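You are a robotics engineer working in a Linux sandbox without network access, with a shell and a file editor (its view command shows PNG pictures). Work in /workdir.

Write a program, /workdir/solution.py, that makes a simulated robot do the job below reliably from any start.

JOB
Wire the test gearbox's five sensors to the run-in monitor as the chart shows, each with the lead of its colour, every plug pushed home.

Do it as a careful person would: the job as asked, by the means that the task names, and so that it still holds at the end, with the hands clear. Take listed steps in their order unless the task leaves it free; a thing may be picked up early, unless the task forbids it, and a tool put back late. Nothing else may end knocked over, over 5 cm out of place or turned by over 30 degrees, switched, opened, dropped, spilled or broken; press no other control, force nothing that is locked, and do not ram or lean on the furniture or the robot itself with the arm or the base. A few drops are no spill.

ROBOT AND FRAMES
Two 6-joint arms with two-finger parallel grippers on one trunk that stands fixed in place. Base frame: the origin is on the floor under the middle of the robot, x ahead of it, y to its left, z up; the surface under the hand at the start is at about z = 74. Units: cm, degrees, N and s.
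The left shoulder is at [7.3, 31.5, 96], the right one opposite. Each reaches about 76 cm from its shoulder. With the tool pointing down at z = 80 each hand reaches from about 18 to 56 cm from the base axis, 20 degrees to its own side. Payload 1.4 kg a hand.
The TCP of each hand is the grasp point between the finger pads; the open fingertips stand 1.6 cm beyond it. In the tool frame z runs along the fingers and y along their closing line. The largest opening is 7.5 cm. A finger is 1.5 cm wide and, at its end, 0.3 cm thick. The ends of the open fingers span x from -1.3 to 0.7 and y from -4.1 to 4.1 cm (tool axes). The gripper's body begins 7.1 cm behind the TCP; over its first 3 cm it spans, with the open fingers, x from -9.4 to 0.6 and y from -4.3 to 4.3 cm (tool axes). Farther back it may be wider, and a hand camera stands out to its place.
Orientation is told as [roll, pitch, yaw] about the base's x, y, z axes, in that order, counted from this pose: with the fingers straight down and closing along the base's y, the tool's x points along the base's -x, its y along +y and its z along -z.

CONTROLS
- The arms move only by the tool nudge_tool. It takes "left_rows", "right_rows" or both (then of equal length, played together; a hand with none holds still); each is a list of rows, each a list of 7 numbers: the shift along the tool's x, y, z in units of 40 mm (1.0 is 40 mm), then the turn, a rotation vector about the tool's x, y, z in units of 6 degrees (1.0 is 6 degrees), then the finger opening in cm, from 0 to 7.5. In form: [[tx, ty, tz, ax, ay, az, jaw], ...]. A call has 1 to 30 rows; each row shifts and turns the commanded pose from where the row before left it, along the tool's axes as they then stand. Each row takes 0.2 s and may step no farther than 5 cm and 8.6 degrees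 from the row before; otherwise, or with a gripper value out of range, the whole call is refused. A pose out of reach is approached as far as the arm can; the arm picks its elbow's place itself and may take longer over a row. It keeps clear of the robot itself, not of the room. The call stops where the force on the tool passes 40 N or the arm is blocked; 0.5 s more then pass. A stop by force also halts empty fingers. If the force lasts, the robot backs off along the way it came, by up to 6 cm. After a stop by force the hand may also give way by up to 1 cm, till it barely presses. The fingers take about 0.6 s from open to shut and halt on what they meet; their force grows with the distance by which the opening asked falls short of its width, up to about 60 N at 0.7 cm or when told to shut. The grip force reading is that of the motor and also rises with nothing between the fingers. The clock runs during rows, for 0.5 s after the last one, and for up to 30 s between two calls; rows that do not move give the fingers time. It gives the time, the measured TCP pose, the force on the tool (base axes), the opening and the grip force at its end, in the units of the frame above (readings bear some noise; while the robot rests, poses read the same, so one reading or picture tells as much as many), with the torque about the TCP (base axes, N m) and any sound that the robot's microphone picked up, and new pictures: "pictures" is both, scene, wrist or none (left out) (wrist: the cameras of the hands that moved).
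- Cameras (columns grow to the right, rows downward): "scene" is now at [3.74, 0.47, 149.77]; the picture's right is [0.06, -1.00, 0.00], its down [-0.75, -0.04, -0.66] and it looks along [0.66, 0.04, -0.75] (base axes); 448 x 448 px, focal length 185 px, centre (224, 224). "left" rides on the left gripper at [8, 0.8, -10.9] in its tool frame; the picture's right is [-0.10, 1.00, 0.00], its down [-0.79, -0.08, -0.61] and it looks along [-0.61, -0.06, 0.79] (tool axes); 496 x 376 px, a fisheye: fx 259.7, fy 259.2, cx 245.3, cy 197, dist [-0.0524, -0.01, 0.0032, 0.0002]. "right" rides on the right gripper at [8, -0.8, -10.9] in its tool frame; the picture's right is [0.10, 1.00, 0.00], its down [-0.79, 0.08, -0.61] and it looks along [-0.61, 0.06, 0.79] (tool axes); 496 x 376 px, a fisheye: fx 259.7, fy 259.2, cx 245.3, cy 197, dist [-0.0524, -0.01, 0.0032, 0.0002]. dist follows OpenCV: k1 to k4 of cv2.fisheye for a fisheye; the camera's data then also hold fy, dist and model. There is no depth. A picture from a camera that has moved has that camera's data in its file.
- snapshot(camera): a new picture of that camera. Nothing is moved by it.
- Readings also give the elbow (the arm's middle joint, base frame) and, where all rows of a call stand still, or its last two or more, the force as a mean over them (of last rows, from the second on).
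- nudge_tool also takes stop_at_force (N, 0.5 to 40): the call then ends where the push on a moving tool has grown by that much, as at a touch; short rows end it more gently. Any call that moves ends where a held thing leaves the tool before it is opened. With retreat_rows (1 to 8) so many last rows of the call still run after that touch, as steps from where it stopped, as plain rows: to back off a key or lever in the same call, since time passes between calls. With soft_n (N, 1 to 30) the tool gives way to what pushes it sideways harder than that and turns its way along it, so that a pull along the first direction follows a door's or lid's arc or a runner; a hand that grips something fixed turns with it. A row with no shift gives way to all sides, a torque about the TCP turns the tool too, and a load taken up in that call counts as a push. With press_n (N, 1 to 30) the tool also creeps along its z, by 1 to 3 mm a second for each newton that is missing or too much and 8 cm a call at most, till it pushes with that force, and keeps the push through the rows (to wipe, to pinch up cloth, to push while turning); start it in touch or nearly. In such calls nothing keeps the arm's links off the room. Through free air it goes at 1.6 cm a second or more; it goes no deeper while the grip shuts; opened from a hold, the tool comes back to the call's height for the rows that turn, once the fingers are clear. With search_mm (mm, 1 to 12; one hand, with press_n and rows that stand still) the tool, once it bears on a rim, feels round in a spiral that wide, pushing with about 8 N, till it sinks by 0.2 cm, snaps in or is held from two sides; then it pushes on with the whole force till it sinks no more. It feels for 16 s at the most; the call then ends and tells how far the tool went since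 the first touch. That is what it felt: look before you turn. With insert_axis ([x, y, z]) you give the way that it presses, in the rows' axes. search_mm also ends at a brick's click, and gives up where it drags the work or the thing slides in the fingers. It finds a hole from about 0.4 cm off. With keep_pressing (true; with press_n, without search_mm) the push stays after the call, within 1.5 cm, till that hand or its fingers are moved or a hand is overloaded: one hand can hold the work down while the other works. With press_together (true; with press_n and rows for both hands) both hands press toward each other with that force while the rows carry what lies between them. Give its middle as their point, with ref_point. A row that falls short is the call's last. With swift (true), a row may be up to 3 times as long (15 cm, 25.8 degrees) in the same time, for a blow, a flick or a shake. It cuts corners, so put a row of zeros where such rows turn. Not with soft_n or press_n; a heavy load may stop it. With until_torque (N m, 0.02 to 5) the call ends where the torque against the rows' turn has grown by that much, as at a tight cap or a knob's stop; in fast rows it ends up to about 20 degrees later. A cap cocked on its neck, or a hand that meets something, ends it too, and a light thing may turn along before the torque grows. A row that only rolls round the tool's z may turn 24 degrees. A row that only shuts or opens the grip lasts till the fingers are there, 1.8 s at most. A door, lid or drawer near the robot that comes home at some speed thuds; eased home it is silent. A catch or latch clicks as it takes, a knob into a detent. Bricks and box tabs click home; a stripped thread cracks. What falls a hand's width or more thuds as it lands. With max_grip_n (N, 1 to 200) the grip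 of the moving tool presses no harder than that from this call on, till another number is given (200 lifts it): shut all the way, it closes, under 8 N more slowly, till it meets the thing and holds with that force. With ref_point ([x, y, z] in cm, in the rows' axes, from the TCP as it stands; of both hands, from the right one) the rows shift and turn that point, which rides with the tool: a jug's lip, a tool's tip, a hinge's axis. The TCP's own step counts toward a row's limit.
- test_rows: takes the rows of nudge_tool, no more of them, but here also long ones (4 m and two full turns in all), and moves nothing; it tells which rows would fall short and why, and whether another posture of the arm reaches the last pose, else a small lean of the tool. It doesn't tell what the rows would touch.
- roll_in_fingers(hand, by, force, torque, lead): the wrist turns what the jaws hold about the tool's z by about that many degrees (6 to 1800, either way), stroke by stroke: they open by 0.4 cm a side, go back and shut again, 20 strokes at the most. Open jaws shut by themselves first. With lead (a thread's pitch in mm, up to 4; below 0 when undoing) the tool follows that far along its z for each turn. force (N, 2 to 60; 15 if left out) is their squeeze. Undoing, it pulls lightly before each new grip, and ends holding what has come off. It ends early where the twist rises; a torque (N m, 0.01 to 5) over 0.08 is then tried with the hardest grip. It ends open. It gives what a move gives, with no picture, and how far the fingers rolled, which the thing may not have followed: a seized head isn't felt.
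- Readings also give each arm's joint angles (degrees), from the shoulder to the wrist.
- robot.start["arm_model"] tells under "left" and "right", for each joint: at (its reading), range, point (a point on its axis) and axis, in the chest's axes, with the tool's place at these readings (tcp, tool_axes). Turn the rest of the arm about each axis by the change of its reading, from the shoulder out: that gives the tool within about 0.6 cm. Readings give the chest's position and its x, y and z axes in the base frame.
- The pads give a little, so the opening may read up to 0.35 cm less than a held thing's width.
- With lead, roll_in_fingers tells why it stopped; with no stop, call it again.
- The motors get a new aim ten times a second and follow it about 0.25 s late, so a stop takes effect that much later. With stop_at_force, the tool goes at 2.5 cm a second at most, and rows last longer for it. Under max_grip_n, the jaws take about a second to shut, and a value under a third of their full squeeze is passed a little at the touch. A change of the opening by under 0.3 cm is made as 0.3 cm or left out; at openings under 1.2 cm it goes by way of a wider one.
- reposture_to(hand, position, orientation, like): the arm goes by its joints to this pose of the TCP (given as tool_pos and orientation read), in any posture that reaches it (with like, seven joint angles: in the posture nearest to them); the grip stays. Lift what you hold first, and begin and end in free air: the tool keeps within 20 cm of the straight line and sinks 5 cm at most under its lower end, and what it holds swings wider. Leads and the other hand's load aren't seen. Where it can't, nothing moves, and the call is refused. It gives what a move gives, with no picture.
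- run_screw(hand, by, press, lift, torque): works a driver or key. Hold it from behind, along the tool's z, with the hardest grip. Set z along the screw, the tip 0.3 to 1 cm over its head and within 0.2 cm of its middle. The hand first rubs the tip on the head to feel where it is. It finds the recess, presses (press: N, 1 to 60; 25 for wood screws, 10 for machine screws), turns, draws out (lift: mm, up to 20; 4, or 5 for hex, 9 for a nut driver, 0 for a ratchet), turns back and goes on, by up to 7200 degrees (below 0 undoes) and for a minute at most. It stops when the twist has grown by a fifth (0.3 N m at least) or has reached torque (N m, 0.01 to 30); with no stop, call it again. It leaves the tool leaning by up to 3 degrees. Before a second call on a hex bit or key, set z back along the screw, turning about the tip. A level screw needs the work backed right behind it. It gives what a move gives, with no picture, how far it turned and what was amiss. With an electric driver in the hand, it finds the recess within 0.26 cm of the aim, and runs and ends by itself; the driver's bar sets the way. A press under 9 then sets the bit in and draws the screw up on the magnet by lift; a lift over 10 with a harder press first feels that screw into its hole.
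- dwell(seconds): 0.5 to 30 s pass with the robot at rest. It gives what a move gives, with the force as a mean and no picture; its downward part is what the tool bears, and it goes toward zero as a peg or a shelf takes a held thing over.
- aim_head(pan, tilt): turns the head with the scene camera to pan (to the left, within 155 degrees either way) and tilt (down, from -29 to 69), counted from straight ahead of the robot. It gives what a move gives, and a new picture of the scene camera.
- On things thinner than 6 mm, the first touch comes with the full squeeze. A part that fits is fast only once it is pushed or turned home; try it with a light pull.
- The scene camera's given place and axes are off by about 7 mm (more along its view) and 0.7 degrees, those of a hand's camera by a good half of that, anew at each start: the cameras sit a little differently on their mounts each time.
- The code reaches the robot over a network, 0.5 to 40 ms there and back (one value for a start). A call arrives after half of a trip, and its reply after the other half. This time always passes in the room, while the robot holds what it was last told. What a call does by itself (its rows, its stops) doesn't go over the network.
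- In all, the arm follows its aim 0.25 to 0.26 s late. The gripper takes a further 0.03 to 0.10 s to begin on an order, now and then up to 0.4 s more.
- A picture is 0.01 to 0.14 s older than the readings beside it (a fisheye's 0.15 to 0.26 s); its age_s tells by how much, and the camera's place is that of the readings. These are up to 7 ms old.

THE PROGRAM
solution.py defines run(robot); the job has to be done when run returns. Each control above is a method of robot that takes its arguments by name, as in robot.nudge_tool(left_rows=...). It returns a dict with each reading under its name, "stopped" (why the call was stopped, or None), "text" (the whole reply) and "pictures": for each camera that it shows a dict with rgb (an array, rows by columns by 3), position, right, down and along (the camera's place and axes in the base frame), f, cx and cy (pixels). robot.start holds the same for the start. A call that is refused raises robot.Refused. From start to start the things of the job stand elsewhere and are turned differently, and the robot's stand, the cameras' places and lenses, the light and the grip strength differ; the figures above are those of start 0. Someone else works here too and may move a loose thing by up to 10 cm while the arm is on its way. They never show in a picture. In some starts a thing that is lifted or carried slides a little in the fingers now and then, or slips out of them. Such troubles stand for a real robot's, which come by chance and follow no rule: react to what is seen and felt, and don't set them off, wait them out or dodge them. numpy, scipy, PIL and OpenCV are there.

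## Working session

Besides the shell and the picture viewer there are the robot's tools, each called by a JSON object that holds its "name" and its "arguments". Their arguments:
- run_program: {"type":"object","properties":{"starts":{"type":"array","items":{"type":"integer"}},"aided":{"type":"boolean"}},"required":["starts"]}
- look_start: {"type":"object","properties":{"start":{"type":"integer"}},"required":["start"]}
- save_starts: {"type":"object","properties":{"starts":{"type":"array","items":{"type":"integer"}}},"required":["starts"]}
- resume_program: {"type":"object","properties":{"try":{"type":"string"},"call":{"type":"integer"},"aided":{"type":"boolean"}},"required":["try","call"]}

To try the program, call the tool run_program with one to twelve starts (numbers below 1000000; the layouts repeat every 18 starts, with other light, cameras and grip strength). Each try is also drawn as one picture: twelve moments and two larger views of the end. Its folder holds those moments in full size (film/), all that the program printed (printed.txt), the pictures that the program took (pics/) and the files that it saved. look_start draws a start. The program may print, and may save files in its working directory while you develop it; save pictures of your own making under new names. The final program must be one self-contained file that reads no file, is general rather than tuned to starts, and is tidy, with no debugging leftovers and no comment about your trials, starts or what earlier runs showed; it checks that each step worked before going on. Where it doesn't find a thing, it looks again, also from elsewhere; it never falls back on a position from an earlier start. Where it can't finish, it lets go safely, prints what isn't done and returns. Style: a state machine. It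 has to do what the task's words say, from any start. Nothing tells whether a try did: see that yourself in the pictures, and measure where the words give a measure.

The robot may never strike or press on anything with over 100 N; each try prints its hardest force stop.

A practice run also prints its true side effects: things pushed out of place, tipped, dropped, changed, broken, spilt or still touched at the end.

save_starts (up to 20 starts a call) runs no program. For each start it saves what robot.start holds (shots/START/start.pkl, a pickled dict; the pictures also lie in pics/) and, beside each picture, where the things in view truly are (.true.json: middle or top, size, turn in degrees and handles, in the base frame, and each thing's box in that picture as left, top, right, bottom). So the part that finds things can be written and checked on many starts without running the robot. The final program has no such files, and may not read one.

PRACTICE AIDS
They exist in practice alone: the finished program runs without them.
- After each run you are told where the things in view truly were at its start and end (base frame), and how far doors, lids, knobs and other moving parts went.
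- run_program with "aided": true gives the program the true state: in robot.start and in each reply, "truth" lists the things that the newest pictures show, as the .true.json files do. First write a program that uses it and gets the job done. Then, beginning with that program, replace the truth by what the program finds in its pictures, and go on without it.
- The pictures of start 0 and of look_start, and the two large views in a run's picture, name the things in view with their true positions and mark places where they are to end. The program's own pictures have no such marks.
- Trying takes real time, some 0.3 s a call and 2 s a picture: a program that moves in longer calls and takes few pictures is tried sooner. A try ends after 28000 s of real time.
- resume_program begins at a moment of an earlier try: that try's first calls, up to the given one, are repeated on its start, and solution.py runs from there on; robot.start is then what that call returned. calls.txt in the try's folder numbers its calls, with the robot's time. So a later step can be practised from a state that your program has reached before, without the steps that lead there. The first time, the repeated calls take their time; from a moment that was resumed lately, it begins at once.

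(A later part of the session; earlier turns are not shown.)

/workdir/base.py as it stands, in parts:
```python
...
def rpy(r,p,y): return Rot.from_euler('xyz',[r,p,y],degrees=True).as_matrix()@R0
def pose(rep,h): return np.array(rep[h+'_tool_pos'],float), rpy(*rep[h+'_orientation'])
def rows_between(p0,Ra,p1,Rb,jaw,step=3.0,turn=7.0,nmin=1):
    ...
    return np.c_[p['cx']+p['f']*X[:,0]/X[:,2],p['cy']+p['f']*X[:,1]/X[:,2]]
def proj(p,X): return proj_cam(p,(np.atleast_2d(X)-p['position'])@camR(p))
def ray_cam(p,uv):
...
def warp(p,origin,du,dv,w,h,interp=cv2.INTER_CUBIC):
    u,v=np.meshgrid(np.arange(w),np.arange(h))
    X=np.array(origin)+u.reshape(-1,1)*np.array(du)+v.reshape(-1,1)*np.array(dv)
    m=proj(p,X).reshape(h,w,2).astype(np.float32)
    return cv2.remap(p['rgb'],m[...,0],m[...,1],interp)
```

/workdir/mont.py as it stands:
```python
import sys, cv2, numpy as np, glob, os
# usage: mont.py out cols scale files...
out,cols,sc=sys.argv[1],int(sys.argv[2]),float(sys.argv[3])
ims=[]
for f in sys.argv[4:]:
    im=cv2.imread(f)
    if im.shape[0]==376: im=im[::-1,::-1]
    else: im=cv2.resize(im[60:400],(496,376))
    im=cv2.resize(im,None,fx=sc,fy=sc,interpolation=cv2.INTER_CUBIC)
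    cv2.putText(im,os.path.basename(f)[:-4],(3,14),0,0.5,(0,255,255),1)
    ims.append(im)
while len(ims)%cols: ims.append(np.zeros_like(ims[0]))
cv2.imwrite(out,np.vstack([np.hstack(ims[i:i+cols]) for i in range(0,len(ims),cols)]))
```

```bash
cd /workdir; cut -c1-210 runs/004_start0/printed.txt | head -56; ls runs/004_start0/pics/*.png | tr '\n' ' '
```

```text
left [36, 17, 84] [0, -25, 0] -> [35.13, 17.37, 83.61] [-0.1, -23.2, -2.1] [-0.9, 0.7, 0.5] [25.2, 9.0, 0.0, 130.1, 19.5, 98.8, 21.4] None 3.5
left [42, 17, 79] [0, -25, 0] -> [42.0, 16.63, 79.57] [-0.4, -25.3, 2.2] [-2.3, 1.9, 0.4] [22.1, 25.7, 0.0, 118.9, 11.9, 99.7, 22.2] None 4.7
step [0, 0, 0] moved [ 0.2  -0.06  0.05] [-0.6, -25.8, 2.3] [-3.4, 0.0, 1.2] [22.1, 25.7, 0.0, 118.9, 11.4, 99.7, 22.2]
step [0, 0, 0] moved [0.01 0.   0.01] [-0.6, -25.8, 2.3] [-2.3, 2.0, 0.8] [22.1, 25.7, 0.0, 118.9, 11.4, 99.7, 22.2]
step [0, 0, 0] moved [0.01 0.   0.  ] [-0.6, -25.8, 2.3] [-2.3, 1.5, 0.4] [22.1, 25.7, 0.0, 118.9, 11.4, 99.7, 22.2]
step [0.1, 0, 0] moved [0.01 0.   0.  ] [-0.7, -25.8, 2.3] [-4.0, 1.1, 0.5] [22.1, 25.7, 0.0, 118.9, 11.4, 99.7, 22.2]
step [0.1, 0, 0] moved [ 0.22 -0.07  0.09] [-0.8, -26.0, 2.4] [-2.7, 0.5, 0.2] [22.1, 25.9, 0.0, 118.5, 11.4, 99.7, 22.2]
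step [0.1, 0, 0] moved [0.02 0.03 0.01] [-0.7, -26.0, 2.3] [-2.6, -0.5, 1.2] [22.0, 25.9, 0.0, 118.5, 11.4, 99.8, 22.1]
step [0.1, 0, 0] moved [ 0.13 -0.05 -0.01] [-0.7, -26.1, 2.3] [-2.7, 1.5, 1.7] [22.0, 26.1, 0.0, 118.2, 11.4, 99.8, 22.0]
step [0.1, 0, 0] moved [0.1  0.04 0.01] [-0.7, -26.2, 2.3] [-3.7, 0.9, 0.8] [21.9, 26.2, 0.0, 118.0, 11.4, 99.8, 21.9]
step [-0.1, 0, 0] moved [0.01 0.   0.  ] [-0.7, -26.2, 2.3] [-3.1, 0.2, 0.7] [21.9, 26.2, 0.0, 118.0, 11.4, 99.8, 21.9]
step [-0.1, 0, 0] moved [0.01 0.   0.01] [-0.7, -26.2, 2.3] [-2.2, 1.0, 1.1] [21.9, 26.2, 0.0, 118.0, 11.4, 99.8, 21.9]
step [-0.1, 0, 0] moved [0. 0. 0.] [-0.7, -26.2, 2.3] [-1.4, 0.4, -0.4] [21.9, 26.2, 0.0, 118.0, 11.4, 99.8, 21.9]
step [-0.1, 0, 0] moved [0.   0.01 0.01] [-0.7, -26.2, 2.3] [-0.8, 0.8, 0.5] [21.9, 26.2, 0.0, 118.0, 11.4, 99.8, 21.9]
step [-0.1, 0, 0] moved [ 0.01 -0.01  0.  ] [-0.7, -26.2, 2.3] [-1.7, -0.7, 0.4] [21.9, 26.2, 0.0, 118.0, 11.4, 99.8, 21.9]
step [0, 0.1, 0] moved [0.   0.01 0.  ] [-0.7, -26.2, 2.3] [-0.1, 0.1, 0.5] [21.9, 26.2, 0.0, 118.0, 11.4, 99.8, 21.9]
step [0, 0.1, 0] moved [0.02 0.   0.  ] [-0.7, -26.3, 2.4] [-0.3, -0.6, 0.8] [21.9, 26.2, 0.0, 118.0, 11.3, 99.8, 21.9]
step [0, 0.1, 0] moved [ 0.05  0.05 -0.01] [-0.7, -26.3, 2.3] [-1.0, 0.6, 0.6] [21.8, 26.2, 0.0, 118.0, 11.3, 99.8, 21.8]
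step [0, 0.1, 0] moved [0.07 0.12 0.  ] [-0.7, -26.4, 2.4] [0.3, -0.6, 0.6] [21.6, 26.2, 0.0, 118.0, 11.1, 99.8, 21.7]
step [0, 0.1, 0] moved [0.01 0.04 0.  ] [-0.7, -26.4, 2.4] [0.5, -1.1, 0.8] [21.6, 26.2, 0.0, 118.0, 11.1, 99.8, 21.7]
step [0, -0.1, 0] moved [0. 0. 0.] [-0.7, -26.4, 2.4] [0.1, -1.5, 0.6] [21.6, 26.2, 0.0, 118.0, 11.1, 99.8, 21.7]
step [0, -0.1, 0] moved [-0.01  0.   -0.01] [-0.7, -26.4, 2.4] [-0.3, 0.3, 0.0] [21.6, 26.2, 0.0, 118.0, 11.1, 99.8, 21.7]
step [0, -0.1, 0] moved [-0.01 -0.02 -0.01] [-0.7, -26.4, 2.4] [0.1, -0.6, 1.2] [21.6, 26.2, 0.0, 118.0, 11.1, 99.8, 21.7]
step [0, -0.1, 0] moved [-0.01 -0.03  0.  ] [-0.7, -26.4, 2.3] [0.1, 0.9, -0.2] [21.7, 26.2, 0.0, 118.0, 11.1, 99.8, 21.7]
step [0, -0.1, 0] moved [-0.01 -0.08  0.  ] [-0.7, -26.4, 2.3] [-1.1, -0.2, 0.7] [21.7, 26.2, 0.0, 118.0, 11.1, 99.8, 21.7]
step [0, 0, 0.1] moved [0. 0. 0.] [-0.7, -26.4, 2.3] [0.3, 0.6, 1.2] [21.7, 26.2, 0.0, 118.0, 11.1, 99.8, 21.7]
step [0, 0, 0.1] moved [0.01 0.04 0.01] [-0.7, -26.4, 2.3] [-0.4, -0.5, 0.9] [21.7, 26.2, 0.0, 118.0, 11.1, 99.8, 21.7]
step [0, 0, 0.1] moved [-0.01 -0.03  0.01] [-0.7, -26.4, 2.3] [0.3, 0.0, -1.2] [21.7, 26.2, 0.0, 118.0, 11.1, 99.8, 21.7]
step [0, 0, 0.1] moved [ 0.   -0.02  0.  ] [-0.7, -26.4, 2.2] [-0.2, 0.5, 0.3] [21.8, 26.2, 0.0, 118.0, 11.2, 99.8, 21.7]
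step [0, 0, 0.1] moved [0.01 0.03 0.01] [-0.7, -26.4, 2.3] [-0.3, 0.5, -0.6] [21.7, 26.2, 0.0, 118.0, 11.2, 99.8, 21.7]
step [0, 0, -0.1] moved [-0.01 -0.05  0.  ] [-0.7, -26.4, 2.2] [0.4, -0.1, -0.9] [21.8, 26.2, 0.0, 118.0, 11.1, 99.8, 21.7]
step [0, 0, -0.1] moved [0.01 0.05 0.  ] [-0.7, -26.4, 2.3] [-0.2, 1.0, 0.3] [21.7, 26.2, 0.0, 118.0, 11.1, 99.8, 21.7]
step [0, 0, -0.1] moved [ 0.01  0.01 -0.01] [-0.7, -26.4, 2.3] [0.6, 0.1, 0.1] [21.7, 26.2, 0.0, 118.0, 11.1, 99.8, 21.7]
step [0, 0, -0.1] moved [-0.02 -0.05  0.  ] [-0.7, -26.4, 2.2] [0.3, 0.7, 0.8] [21.8, 26.2, 0.0, 118.0, 11.1, 99.8, 21.7]
step [0, 0, -0.1] moved [ 0.01  0.03 -0.01] [-0.7, -26.4, 2.3] [0.1, -0.2, 1.1] [21.7, 26.2, 0.0, 118.0, 11.1, 99.8, 21.7]
step [0.3, 0, 0] moved [ 0.03  0.09 -0.01] [-0.6, -26.4, 2.4] [-2.0, 0.3, 1.3] [21.6, 26.2, 0.0, 118.0, 11.1, 99.8, 21.7]
step [-0.3, 0, 0] moved [-0.04 -0.05  0.04] [-0.6, -26.4, 2.3] [0.1, -0.7, 0.4] [21.7, 26.2, 0.0, 118.0, 11.1, 99.8, 21.7]
step [0.3, 0, 0] moved [ 0.04  0.04 -0.03] [-0.6, -26.4, 2.4] [-1.2, 0.6, 1.6] [21.6, 26.3, 0.0, 118.0, 11.1, 99.8, 21.7]
step [-0.3, 0, 0] moved [-0.01 -0.04  0.01] [-0.6, -26.4, 2.3] [0.5, 0.0, 1.1] [21.7, 26.2, 0.0, 118.0, 11.1, 99.8, 21.7]
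step [0, 0.3, 0] moved [0.02 0.09 0.  ] [-0.6, -26.4, 2.4] [-0.7, -0.1, 1.1] [21.6, 26.2, 0.0, 118.0, 11.1, 99.8, 21.6]
step [0, -0.3, 0] moved [-0.01 -0.06 -0.01] [-0.7, -26.4, 2.3] [0.0, 0.2, 1.1] [21.7, 26.2, 0.0, 118.0, 11.1, 99.8, 21.7]
step [0, 0.3, 0] moved [0.01 0.07 0.01] [-0.6, -26.4, 2.4] [0.5, -0.7, 0.6] [21.5, 26.2, 0.0, 118.0, 11.1, 99.8, 21.6]
step [0, -0.3, 0] moved [-0.03 -0.07 -0.01] [-0.6, -26.4, 2.3] [0.3, 0.1, 0.8] [21.7, 26.2, 0.0, 118.0, 11.1, 99.8, 21.7]
step [0, 0, 0.3] moved [-0.02 -0.05  0.01] [-0.6, -26.4, 2.2] [-0.4, 0.0, -0.2] [21.7, 26.2, 0.0, 118.0, 11.1, 99.8, 21.7]
step [0, 0, -0.3] moved [0.01 0.03 0.  ] [-0.6, -26.4, 2.3] [0.1, 0.5, -0.4] [21.7, 26.2, 0.0, 118.0, 11.1, 99.8, 21.7]
step [0, 0, 0.3] moved [0.02 0.04 0.  ] [-0.6, -26.4, 2.3] [-0.3, 0.3, -0.1] [21.6, 26.2, 0.0, 118.0, 11.1, 99.8, 21.7]
step [0, 0, -0.3] moved [ 0.    0.02 -0.01] [-0.6, -26.4, 2.4] [-0.2, 0.0, 0.3] [21.6, 26.2, 0.0, 118.0, 11.1, 99.8, 21.7]
left [42, 28, 79] [0, -25, 0] -> [41.75, 28.34, 78.26] [1.4, -23.6, 1.8] [2.5, 0.0, -1.1] [3.7, 23.9, 0.0, 125.7, 7.0, 93.6, 5.1] None 38.6
left [42, 22, 79] [0, -25, 0] -> [41.16, 22.11, 78.59] [-0.6, -24.3, -3.6] [1.4, -0.3, -2.3] [13.1, 23.3, 0.0, 125.7, 6.8, 93.3, 8.7] None 39.8
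left [42, 12, 79] [0, -25, 0] -> [43.29, 11.57, 80.74] [-1.7, -28.3, 0.2] [-2.3, 1.4, 0.9] [28.3, 28.1, 0.0, 112.7, 13.1, 101.5, 25.4] None 41.1
left [42, 6, 79] [0, -25, 0] -> [42.6, 6.68, 79.2] [0.8, -25.4, 1.5] [-2.0, 2.9, 0.6] [35.2, 36.1, 0.0, 102.1, 21.4, 105.5, 34.1] None 42.0
left [42, 0, 79] [0, -25, 0] -> [40.85, 6.64, 79.91] [10.6, -21.0, 4.2] [-12.9, 22.2, 12.8] [38.5, 40.9, 0.0, 91.0, 39.7, 112.0, 43.0] None 43.1
left [42, -6, 79] [0, -25, 0] -> [40.24, -3.27, 78.73] [2.7, -23.9, -0.9] [-0.8, -8.1, -1.7] [47.2, 48.1, 0.0, 80.9, 35.9, 108.9, 44.3] stopped in row 4 (left hand): the force on the tool passed its limit at 40
left [36, 6, 82] [0, -35, 0] -> [34.44, 13.7, 84.78] [11.9, -29.6, 3.7] [1.0, -3.2, 0.3] [39.2, 14.0, 0.0, 121.7, 30.2, 118.7, 42.5] None 45.8
left [36, 18, 82] [0, -35, 0] -> [35.67, 19.22, 81.83] [3.1, -34.1, 1.0] [1.0, -1.3, -1.2] [26.1, 6.8, 0.0, 141.7, 1.6, 107.6, 23.2] None 46.9
left [36, 40, 90] [0, 0, 0] -> [38.22, 39.65, 90.04] [-0.6, -5.3, -1.3] [-3.0, -0.8, -0.4] [-15.6, 20.7, 0.0, 97.5, 56.8, 87.9, -16.8] None 49.0
runs/004_start0/pics/000_left.png runs/004_start0/pics/000_right.png runs/004_start0/pics/000_scene.png runs/004_start0/pics/002_left.png runs/004_start0/pics/011_left.png runs/004_start0/pics/017_left.png runs/004_start0/pics/023_left.png runs/004_start0/pics/029_left.png runs/004_start0/pics/034_left.png runs/004_start0/pics/040_left.png runs/004_start0/pics/055_left.png runs/004_start0/pics/056_left.png runs/004_start0/pics/057_left.png runs/004_start0/pics/059_left.png runs/004_start0/pics/060_left.png runs/004_start0/pics/061_left.png runs/004_start0/pics/062_left.png runs/004_start0/pics/063_left.png runs/004_start0/pics/067_right.png runs/004_start0/pics/069_right.png runs/004_start0/pics/070_right.png runs/004_start0/pics/071_right.png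 runs/004_start0/pics/072_right.png runs/004_start0/pics/074_right.png runs/004_start0/pics/075_right.png runs/004_start0/pics/076_right.png runs/004_start0/pics/077_right.png 
```

```bash
cd /workdir; P=runs/004_start0/pics; python3 mont.py v/m.png 3 1.05 $P/002_left.png $P/055_left.png $P/059_left.png $P/061_left.png $P/063_left.png $P/067_right.png $P/071_right.png $P/075_right.png $P/077_right.png
```

```text
(no output)
```

View /workdir/v/m.png

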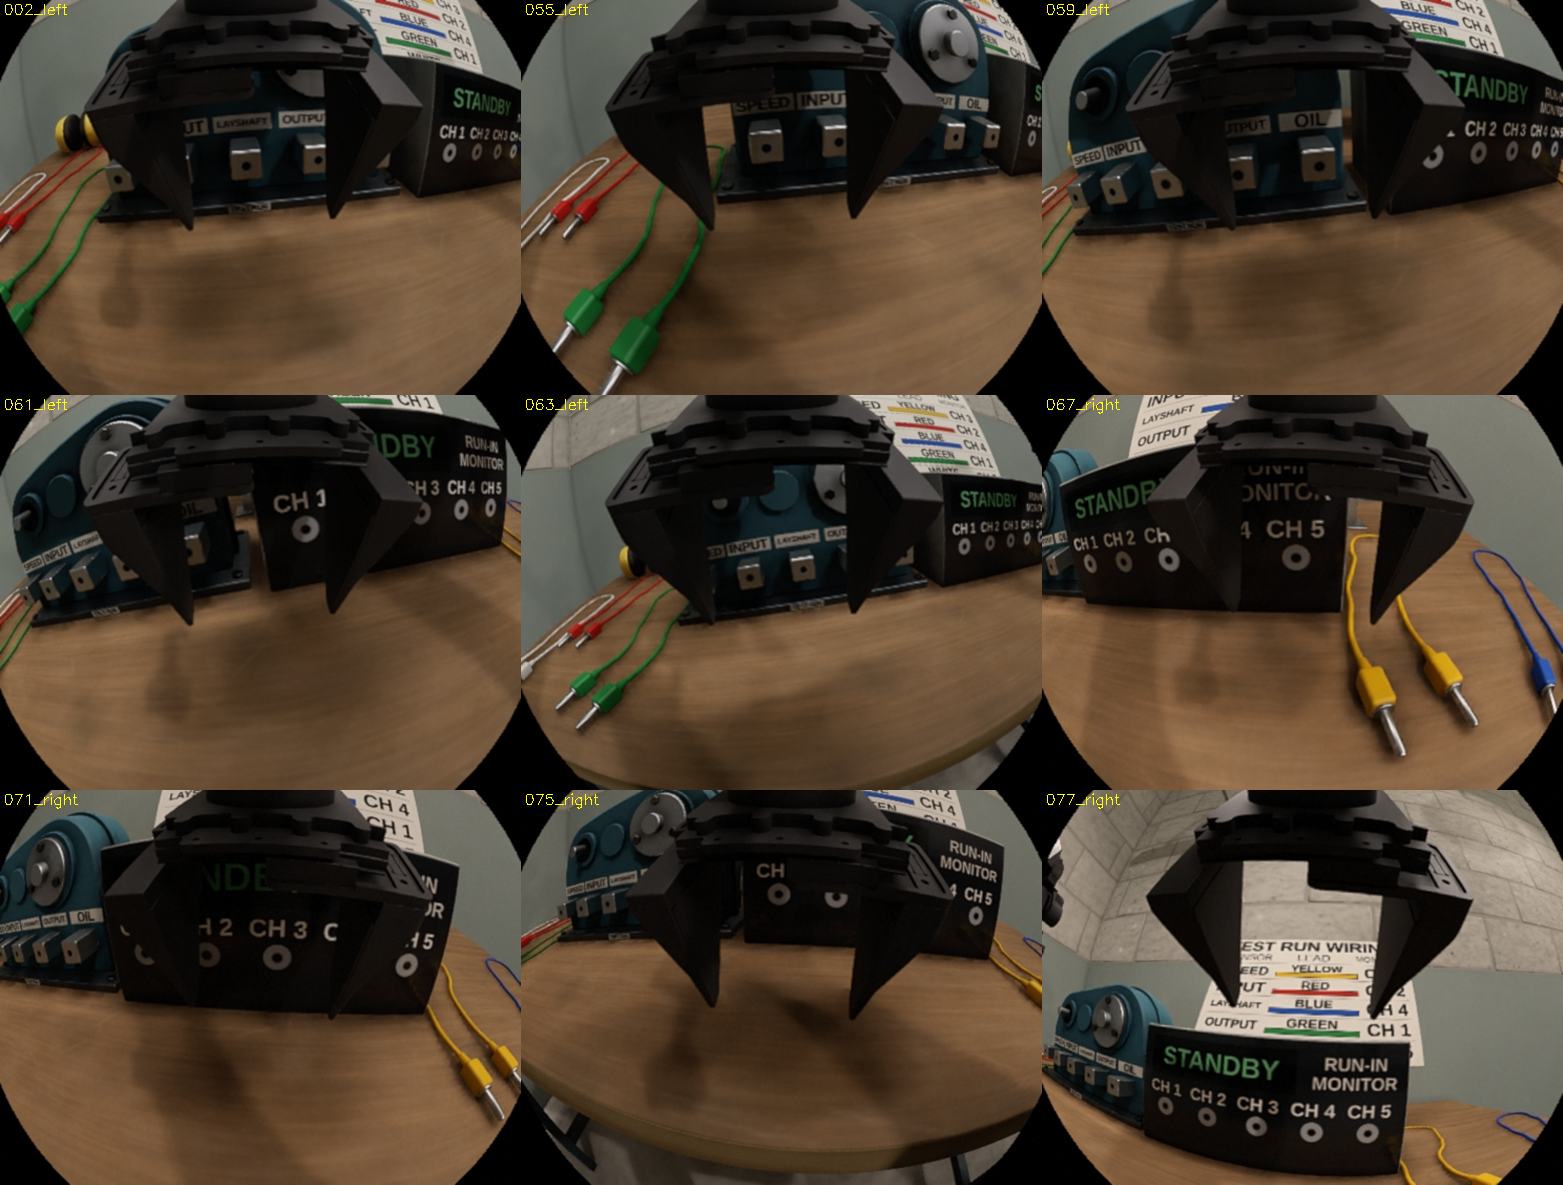

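```bash
cd /workdir; cat > ba1.py <<'E'
from base import *
import json,glob
from scipy.optimize import least_squares
def load(f):
    p=json.load(open(f[:-4]+'.json')); p['rgb']=cv2.imread(f)[...,::-1].copy()
    for k in('position','right','down','along'): p[k]=np.array(p[k])
    return p
if __name__=='__main__':
    ims=[]
    for n in ['077_right','076_right','067_right','063_left','002_left','059_left']:
        p=load(f'runs/004_start0/pics/{n}.png')
        im=warp(p,[48.5,35,95],[0,-.05,0],[0,0,-.05],1400,480).copy()
        for y in range(-35,36,5): cv2.putText(im,str(y),(int((35-y)*20),475),0,.4,(255,255,0)); cv2.line(im,(int((35-y)*20),450),(int((35-y)*20),462),(255,255,0))
        for z in range(74,95,2): cv2.putText(im,str(z),(2,int((95-z)*20)+4),0,.4,(255,255,0))
        ims.append(im)
    cv2.imwrite('v/m.png',np.vstack([ims[0],ims[1],ims[3]])[...,::-1])
E
python3 ba1.py
```

```text
(no output)
```

View /workdir/v/m.png

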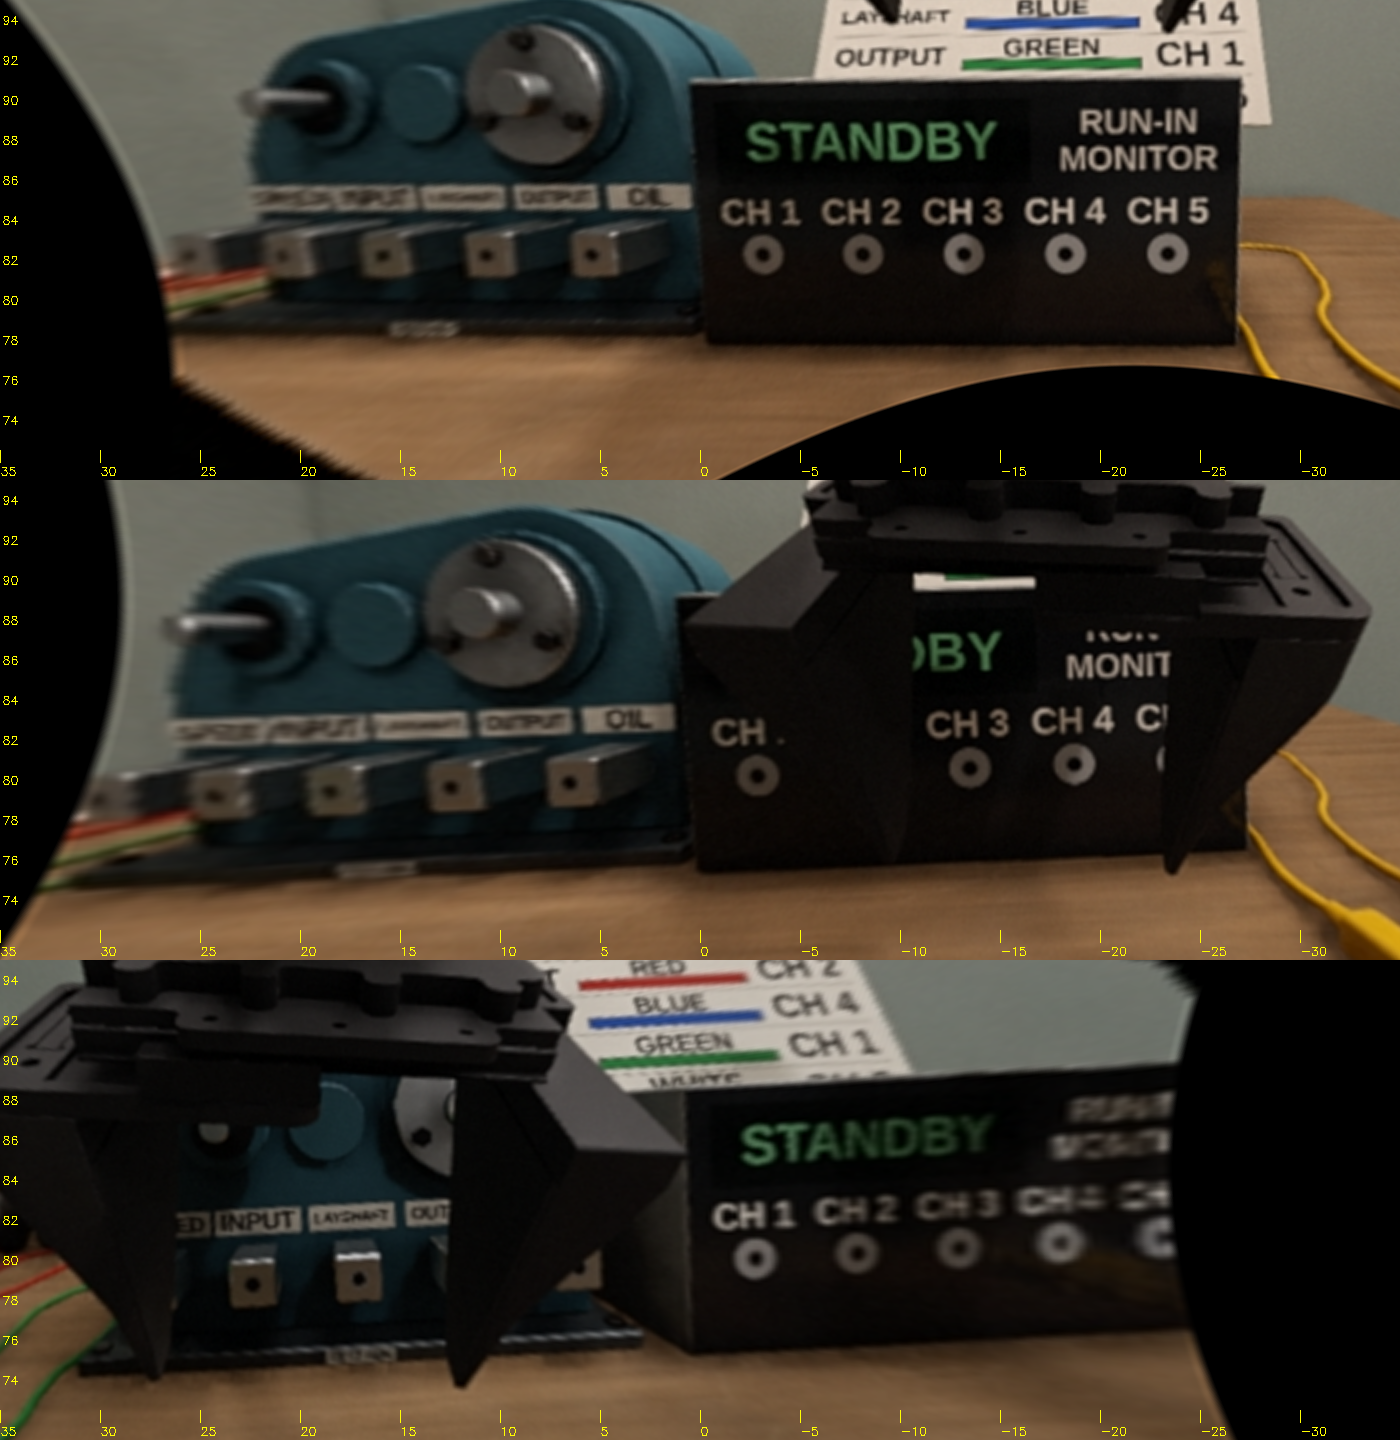

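```bash
cd /workdir; cat >> base.py <<'E'
def rotm(axis,ang):
    x,y,z=axis; K=np.array([[0,-z,y],[z,0,-x],[-y,x,0]]); return np.eye(3)+np.sin(ang)*K+(1-np.cos(ang))*K@K
class Kin:
    def __init__(s,start,h):
        m=start['arm_model'][h]; s.idx=[i for i in range(7) if np.linalg.norm(m['axis'][i])>.5]
        C=np.array(start['chest axes'],float).T; c=np.array(start['chest position'],float)
        s.at=np.array(m['at'])[s.idx]; s.rng=np.array(m['range'])[s.idx]
        s.pt=np.array(m['point'])[s.idx]@C.T+c; a=np.array(m['axis'])[s.idx]@C.T; s.ax=a/np.linalg.norm(a,axis=1)[:,None]
        s.p0=C@np.array(m['tcp'])+c; u,_,vt=np.linalg.svd(C@np.array(m['tool_axes']).T); s.R0=u@vt; s.h=h
    def q(s,rep): return np.array(rep[s.h+'_joint angles'])[s.idx]
    def fk(s,q,full=False):
        R=np.eye(3);t=np.zeros(3);pts=[];axs=[]
        for i in range(6):
            pts.append(R@s.pt[i]+t); axs.append(R@s.ax[i])
            Q=rotm(s.ax[i],np.radians(q[i]-s.at[i])); t=t+R@(s.pt[i]-Q@s.pt[i]); R=R@Q
        p=R@s.p0+t
        if not full: return p,R@s.R0
        axs=np.array(axs);pts=np.array(pts)
        return p,R@s.R0,np.vstack([np.cross(axs,p-pts).T,axs.T]),pts
    def ik(s,p,R,q0,n=40):
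        q=np.array(q0,float)
        for _ in range(n):
            pp,RR,J,_p=s.fk(q,True); e=np.r_[p-pp,20*Rot.from_matrix(R@RR.T).as_rotvec()]
            if np.linalg.norm(e)<1e-3: break
            J=J*np.array([1,1,1,20,20,20])[:,None]
            dq=np.degrees(J.T@np.linalg.solve(J@J.T+0.3*np.eye(6),e)); dq*=min(1,25/np.abs(dq).max())
            q=np.clip(q+dq,s.rng[:,0],s.rng[:,1])
        return q,np.linalg.norm(e)
E
cat > t1.py <<'E'
from base import *
np.set_printoptions(precision=2,suppress=True,linewidth=200)
s=pickle.load(open('shots/0/start.pkl','rb')); log=pickle.load(open('runs/004_start0/log.pkl','rb'))
K={h:Kin(s,h) for h in('left','right')}
for h,d,r in log:
    if d!='go': continue
    k=K[h]; q=k.q(r); p,R,J,pts=k.fk(q,True); pm,Rm=pose(r,h)
    tau=J[:3].T@np.array(r[h+'_contact_force'])/100+J[3:].T@np.array(r[h+'_ft_torque'])
    print(h,p-pm,Rot.from_matrix(R@Rm.T).as_rotvec(degrees=True),'tau',tau)
print([k for k in r.keys()])
k=K['left']
for tilt in (45,55):
  for pos in [(46,28,79),(46,17,79),(46,6,79),(46,-3,79),(46,-8,79),(46,-13,79),(46,-18,79),(46,-23,79),(40,25,76),(32,25,76),(32,0,76)]:
    q,e=k.ik(np.array(pos),rpy(0,-tilt,0),[20,25,110,0,90,0]); print(tilt,pos,q,round(e,2))
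E
python3 t1.py
```

```text
left [-0.04 -0.   -0.03] [ 0.07  0.14 -0.  ] tau [ 0.    0.04  0.35  0.29  0.05 -0.13]
left [ 0.03 -0.01  0.03] [-0.07 -0.02 -0.01] tau [-0.38  0.36  1.08  0.69  0.1  -0.07]
left [ 0.02 -0.01  0.  ] [-0.02 -0.02  0.05] tau [-0.06 -0.03 -0.75 -0.49  0.02  0.02]
left [ 0.07 -0.02  0.04] [-0.04 -0.1   0.03] tau [ 0.09  0.53 -0.05 -0.21 -0.01 -0.09]
left [ 0.04 -0.01 -0.  ] [-0.05 -0.01 -0.01] tau [-0.04  0.05  0.79  0.56  0.06 -0.13]
left [0.02 0.02 0.03] [-0.04 -0.01  0.01] tau [-0.59  0.22  1.02  0.67  0.2  -0.1 ]
left [ 0.06 -0.   -0.  ] [-0.01 -0.08 -0.05] tau [-5.34 -4.04  2.95  2.95  1.33  0.58]
left [ 0.01 -0.07  0.04] [-0.07  0.02 -0.06] tau [ 3.04  0.1  -1.18 -0.99 -0.73  0.18]
left [0.04 0.01 0.  ] [-0.02 -0.02  0.06] tau [ 0.72 -0.38 -1.08 -0.64 -0.42  0.18]
left [ 0.02 -0.01  0.01] [-0.01 -0.06 -0.13] tau [ 0.26  0.15 -0.27 -0.23 -0.18  0.08]
left [0.04 0.03 0.03] [ 0.04 -0.1   0.04] tau [-0.08  0.31  1.04  0.75 -0.02  0.09]
right [-0.01 -0.02 -0.02] [0.03 0.05 0.01] tau [ 0.13 -0.14 -0.79 -0.57 -0.04 -0.02]
right [-0.01 -0.01  0.03] [-0.03 -0.08  0.02] tau [-0.17 -1.14 -0.46 -0.26 -0.12  0.03]
right [ 0.   -0.02  0.  ] [0.04 0.02 0.01] tau [ 0.88 -0.84 -1.4  -0.79 -0.35  0.05]
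right [ 0.02 -0.    0.03] [-0.02 -0.03  0.01] tau [ 0.3  -1.9  -1.16 -0.56 -0.15  0.1 ]
right [-0.04 -0.05 -0.01] [ 0.01  0.11 -0.02] tau [ 1.12 -1.11 -1.71 -0.96 -0.14  0.11]
right [ 0.01 -0.01  0.02] [ 0.06  0.   -0.04] tau [-0.18 -1.64  0.88  1.19  0.61 -0.08]
right [-0.01  0.01  0.03] [-0.05  0.01  0.09] tau [-0.95 -3.35  0.31  1.65  0.96  0.24]
right [-0.01 -0.03  0.01] [-0.1  -0.03  0.03] tau [ 0.18 -0.12 -0.99 -0.63 -0.1   0.15]
right [-0.01 -0.07 -0.03] [-0.04  0.04 -0.06] tau [ 0.36 -0.2  -0.92 -0.52 -0.2   0.1 ]
right [-0.01 -0.    0.05] [ 0.06 -0.08  0.03] tau [-0.09 -0.43 -0.93 -0.41 -0.02  0.02]
['stopped', 'text', 'time', 'left_tool_pos', 'left_orientation', 'left_contact_force', 'left_ft_torque', 'left_gripper_width', 'left_grasp_force', 'left_joint angles', 'left_elbow', 'right_tool_pos', 'right_orientation', 'right_contact_force', 'right_ft_torque', 'right_gripper_width', 'right_grasp_force', 'right_joint angles', 'right_elbow', "right joints allow a turn about the tool's z of", 'chest position', 'chest axes', 'head pan, tilt', 'stops so far', 'pictures']
45 (46, 28, 79) [  3.63  23.29 137.47 -25.69  92.57   2.57] 0.0
45 (46, 17, 79) [ 22.51  26.78 130.46 -19.98 105.71  16.34] 0.0
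45 (46, 6, 79) [ 37.43  35.04 114.13  -7.62 115.46  28.43] 0.0
45 (46, -3, 79) [ 46.47  45.27  93.94   6.24 120.84  36.66] 0.0
45 (46, -8, 79) [ 50.48  52.76  79.08  15.69 123.06  40.6 ] 0.0
45 (46, -13, 79) [ 53.91  62.75  59.14  27.6  124.85  44.13] 0.0
45 (46, -18, 79) [ 56.84  87.56   8.98  54.49 126.26  47.13] 0.27
45 (46, -23, 79) [ 59.36  77.99  29.3   44.47 127.31  49.45] 4.54
45 (40, 25, 76) [ 11.14  24.08 151.49 -40.02  97.85   7.93] 0.0
45 (32, 25, 76) [ 16.06  17.18 169.47 -50.51 101.28  11.5 ] 0.0
45 (32, 0, 76) [ 59.96  33.66 124.46  -4.71 127.75  50.73] 0.0
55 (46, 28, 79) [  3.94  25.76 146.05 -46.74  93.23   2.26] 0.0
55 (46, 17, 79) [ 24.21  28.43 138.87 -39.78 109.63  14.46] 0.0
55 (46, 6, 79) [ 39.7   35.35 122.47 -25.51 121.56  25.47] 0.0
55 (46, -3, 79) [ 48.79  44.39 102.82 -10.46 128.04  33.23] 0.0
55 (46, -8, 79) [ 52.75  51.01  88.9   -0.76 130.69  37.03] 0.0
55 (46, -13, 79) [ 56.1   59.44  71.44  10.57 132.84  40.48] 0.0
55 (46, -18, 79) [ 58.95  72.12  45.42  26.08 134.57  43.62] 0.0
55 (46, -23, 79) [ 61.34  77.63  34.66  31.75 135.66  45.45] 2.38
55 (40, 25, 76) [ 12.3   31.12 158.62 -64.11 100.05   7.13] 0.0
55 (32, 25, 76) [ 18.53  34.88 175.   -84.24 105.09  10.88] 0.67
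55 (32, 0, 76) [ 63.59  35.57 129.37 -17.36 137.2   49.12] 0.0
```

```bash
cd /workdir; cat > solution.py <<'E'
import sys; sys.path.insert(0,'/workdir')
from base import *
np.set_printoptions(precision=2,suppress=True,linewidth=200)
def run(robot):
    log=[]; K={h:Kin(robot.start,h) for h in('left','right')}; cmd={}; st={'r':robot.start}
    def rep(h,r,tag):
        st['r']=r; k=K[h]; qm,_=k.ik(*pose(r,h),k.q(r)); qc,_=k.ik(*cmd[h],qm)
        log.append((h,tag,r,qc,qm)); print(tag,'qc-q',qc-qm,'q',qm,'dp',cmd[h][0]-pose(r,h)[0],r[h+'_contact_force'],r[h+'_ft_torque'],r['stopped'])
        return qc
    def repo(h,p,o):
        r=robot.reposture_to(hand=h,position=p,orientation=o); cmd[h]=(np.array(p,float),rpy(*o)); return rep(h,r,'repo')
    def goR(h,p,R,jaw=7.5,pic=None,tag='go',**kw):
        kw[h+'_rows']=rows_between(*cmd[h],np.array(p,float),R,jaw)+[[0,0,0,0,0,0,jaw]]
        if pic: kw['pictures']=pic
        r=robot.nudge_tool(**kw); cmd[h]=(np.array(p,float),R); return rep(h,r,tag)
    def go(h,p,o,**kw): return goR(h,p,rpy(*o),**kw)
    print(robot.test_rows(left_rows=[[0,0,-1,0,0,0,7.5],[-30,0,0,0,0,0,7.5]]))
    repo('left',[38,25,90],[0,-20,0]); print(st['r']['text'][:300])
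    repo('right',[38,-25,90],[0,-20,0])
    h='left'
    qc=go(h,[38,17,86],[0,-55,0],pic='wrist')
    for j in range(6):
        a=[1,1,1,2,2,2][j]
        for d in (1,2,1.5,1,0,-1,-2,-1.5,-1,0):
            q=qc.copy(); q[j]+=a*d
            goR(h,*K[h].fk(q),tag=f'j{j} {d*a}',pic='wrist' if abs(d)==2 else None)
    go(h,[38,6,90],[0,0,0],jaw=1.5)
    h='right'
    go(h,[38,-20,92],[0,-50,40])
    go(h,[38,-8,97],[0,-70,88],pic='wrist')
    go(h,[36,-6,99],[0,-60,88],pic='both')
    go('left',[38,6,90],[0,0,0],jaw=7.5,pic='both')
    log.append(('right','snap',robot.snapshot(camera='right'),0,0))
    pickle.dump(log,open('log.pkl','wb'))
E
```

```text
(no output)
```

{"name": "run_program", "arguments": {"starts": [0]}}

```text
start 0: the program ran to its end; ended at 70 s after 70 calls; force stops 0; side effects: none; picture: runs/005_start0/film.png
truly, at the start (base frame, cm): yellow lead middle [55.6, -32.2, 74.3]; yellow plug middle [37.6, -28.8, 74.7], turned -81.0 degrees; yellow plug middle [38.4, -33.5, 74.7], turned -81.0 degrees; red lead middle [65.4, 47.9, 74.3]; red plug middle [47.8, 51.6, 74.7], turned -94.0 degrees; red plug middle [47.4, 46.8, 74.7], turned -94.0 degrees; blue lead middle [52.2, -49.5, 74.3]; blue plug middle [35.9, -41.8, 74.7], turned -108.0 degrees; blue plug middle [34.4, -46.4, 74.7], turned -108.0 degrees; green lead middle [52.2, 36.1, 74.3]; green plug middle [35.5, 40.1, 74.7], turned -109.0 degrees; green plug middle [33.9, 35.6, 74.7], turned -109.0 degrees; white lead middle [54.3, 56.7, 74.3]; white plug middle [36.5, 59.9, 74.7], turned -92.0 degrees; white plug middle [36.3, 55.1, 74.7], turned -92.0 degrees
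truly, at the end (base frame, cm): yellow lead middle [55.6, -32.2, 74.3]; yellow plug middle [37.6, -28.8, 74.7], turned -81.0 degrees; yellow plug middle [38.4, -33.5, 74.7], turned -81.0 degrees; red lead middle [65.4, 47.9, 74.3]; red plug middle [47.8, 51.6, 74.7], turned -94.0 degrees; red plug middle [47.4, 46.8, 74.7], turned -94.0 degrees; blue lead middle [52.2, -49.5, 74.3]; blue plug middle [35.9, -41.8, 74.7], turned -108.0 degrees; blue plug middle [34.4, -46.4, 74.7], turned -108.0 degrees; green lead middle [52.2, 36.1, 74.3]; green plug middle [35.5, 40.1, 74.7], turned -109.0 degrees; green plug middle [33.9, 35.6, 74.7], turned -109.0 degrees; white lead middle [54.3, 56.7, 74.3]; white plug middle [36.5, 59.9, 74.7], turned -92.0 degrees; white plug middle [36.3, 55.1, 74.7], turned -92.0 degrees
.02] None
j4 0 qc-q [0.25 0.41 0.29 0.12 1.21 0.55] q [ 31.62  -0.81 151.26 -21.75 114.42  19.08] dp [-0.21  0.3  -0.35] [0.6, 0.1, 0.8] [-0.01, 0.01, -0.05] None
j5 2 qc-q [0.38 0.41 0.25 0.18 1.14 1.27] q [ 31.49  -0.81 151.3  -21.82 114.5   20.36] dp [-0.24  0.15 -0.35] [0.6, 0.8, 0.0] [-0.01, 0.03, -0.08] None
j5 4 qc-q [0.37 0.42 0.28 0.07 1.14 1.34] q [ 31.5   -0.82 151.26 -21.71 114.49  22.29] dp [-0.22  0.14 -0.34] [0.3, -0.1, -0.4] [0.01, 0.01, -0.05] None
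j5 3.0 qc-q [0.23 0.41 0.28 0.08 1.12 0.26] q [ 31.64  -0.81 151.26 -21.72 114.51  22.37] dp [-0.2   0.3  -0.34] [0.4, 1.1, 0.6] [-0.05, 0.01, -0.05] None
j5 2 qc-q [ 0.24  0.31  0.31  0.13  0.81 -0.73] q [ 31.63  -0.71 151.24 -21.77 114.82  22.36] dp [-0.24  0.3  -0.34] [0.2, -0.4, 0.6] [-0.09, -0.02, 0.0] None
j5 0 qc-q [ 0.2   0.37  0.27  0.07  0.81 -0.89] q [ 31.67  -0.77 151.28 -21.71 114.83  20.52] dp [-0.2   0.31 -0.33] [0.6, -0.5, 1.3] [-0.04, 0.02, -0.02] None
j5 -2 qc-q [ 0.18  0.29  0.29  0.22  0.86 -0.93] q [ 31.69  -0.69 151.26 -21.85 114.77  18.56] dp [-0.23  0.36 -0.33] [1.4, 0.3, 1.4] [-0.04, 0.04, 0.0] None
j5 -4 qc-q [ 0.15  0.33  0.29  0.14  0.87 -0.81] q [ 31.73  -0.73 151.26 -21.77 114.76  16.44] dp [-0.2   0.37 -0.32] [-0.1, 0.3, 0.6] [-0.07, 0.03, -0.04] None
j5 -3.0 qc-q [0.23 0.35 0.22 0.2  0.94 0.25] q [ 31.65  -0.75 151.32 -21.84 114.7   16.38] dp [-0.21  0.25 -0.32] [-0.2, 1.2, 1.4] [0.0, 0.01, -0.04] None
j5 -2 qc-q [0.19 0.33 0.22 0.22 0.96 1.06] q [ 31.68  -0.73 151.33 -21.86 114.67  16.57] dp [-0.2   0.21 -0.31] [-0.4, 0.1, 0.9] [0.04, -0.03, -0.03] None
j5 0 qc-q [0.22 0.3  0.22 0.17 0.88 1.22] q [ 31.65  -0.7  151.33 -21.81 114.76  18.41] dp [-0.19  0.15 -0.28] [-0.2, 0.5, 0.9] [0.04, 0.04, -0.06] None
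go qc-q [ 0.34  1.41 -1.37  1.26 -0.95  0.75] q [33.06 37.24 72.39 69.09 90.95 32.65] dp [-0.32 -0.46 -0.3 ] [-3.9, 4.1, -1.3] [0.0, -0.03, -0.04] None
go qc-q [-0.26 -0.54  0.57 -1.19 -1.36 -0.83] q [  8.73 -11.47 140.01   7.17  67.75 -20.69] dp [0.09 0.19 0.3 ] [3.6, 1.2, 0.8] [-0.02, 0.06, -0.06] None
go qc-q [ 0.56  1.19 -1.84  1.98 -1.44 -1.48] q [ 13.51   4.59 122.1   14.72  26.88 -48.4 ] dp [-0.08  0.58  0.28] [-3.9, 0.8, -0.8] [-0.02, -0.04, -0.05] None
go qc-q [ 0.42 -0.88 -1.24  1.27  1.51  0.5 ] q [ 21.36   2.89 114.88  28.14  36.07 -49.11] dp [0.13 0.   0.81] [-0.8, -0.2, -1.9] [0.05, -0.03, 0.04] None
go qc-q [ 0.26  1.25 -1.01  0.43 -0.8   0.46] q [33.14 37.39 72.02 69.92 90.8  32.94] dp [-0.1  -0.46 -0.39] [-2.7, 1.6, -0.8] [0.0, -0.03, -0.06] None
```

```bash
cd /workdir; head -3 runs/005_start0/printed.txt | cut -c1-900; python3 - <<'E'
import pickle,numpy as np
np.set_printoptions(precision=2,suppress=True,linewidth=200)
log=pickle.load(open('runs/005_start0/log.pkl','rb'))
for j in range(6):
    L=[l for l in log if l[1].startswith(f'j{j}')]
    print(j,'cmd',np.array([float(l[1].split()[1]) for l in L]),'\n  lag',np.array([(l[3]-l[4])[j] for l in L]))
for l in log[:3]: print(l[1],l[3]-l[4])
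E
P=runs/005_start0/pics; python3 mont.py v/m.png 2 1.6 $(ls $P/*right.png | tail -4)
```

```text
{'stopped': None, 'text': 'left hand would fall short: row 2 (row 2: joint 4 at its end (1 is at the shoulder); short by 106.1 cm and 0.0 degrees; no clear posture reaches the last pose from here)', 'left hand would fall short': 'row 2 (row 2: joint 4 at its end (1 is at the shoulder); short by 106.1 cm and 0.0 degrees; no clear posture reaches the last pose from here)', 'pictures': {}}
repo qc-q [ 0.22 -1.02  0.67 -1.37  1.54  3.16] q [  9.09   6.42 116.65  38.9   91.63   5.61] dp [0.35 0.03 0.31] [3.5, -0.5, 0.6] [-0.02, 0.01, -0.08] None
time: 1.4
0 cmd [ 1.   2.   1.5  1.   0.  -1.  -2.  -1.5 -1.   0. ] 
  lag [ 0.4   0.25  0.03 -0.24 -0.41 -0.35 -0.55 -0.13  0.17  0.38]
1 cmd [ 1.   2.   1.5  1.   0.  -1.  -2.  -1.5 -1.   0. ] 
  lag [ 0.79  0.92  0.44 -0.04 -0.97 -0.88 -1.   -0.54 -0.06  0.73]
2 cmd [ 1.   2.   1.5  1.   0.  -1.  -2.  -1.5 -1.   0. ] 
  lag [ 0.69  1.01  0.47  0.04 -1.02 -0.74 -0.98 -0.44  0.01  0.5 ]
3 cmd [ 2.  4.  3.  2.  0. -2. -4. -3. -2.  0.] 
  lag [ 0.83  1.05 -0.14 -0.6  -1.06 -0.6  -1.18  0.01  0.53  1.09]
4 cmd [ 2.  4.  3.  2.  0. -2. -4. -3. -2.  0.] 
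  lag [ 1.4   1.54  0.34 -0.5  -0.73 -0.31 -0.81  0.2   1.13  1.21]
5 cmd [ 2.  4.  3.  2.  0. -2. -4. -3. -2.  0.] 
  lag [ 1.27  1.34  0.26 -0.73 -0.89 -0.93 -0.81  0.25  1.06  1.22]
repo [ 0.22 -1.02  0.67 -1.37  1.54  3.16]
repo [ 0.04 -0.55  1.4  -3.39  1.35  1.62]
go [ 0.54  0.18  0.95 -1.28  1.45  0.95]
```

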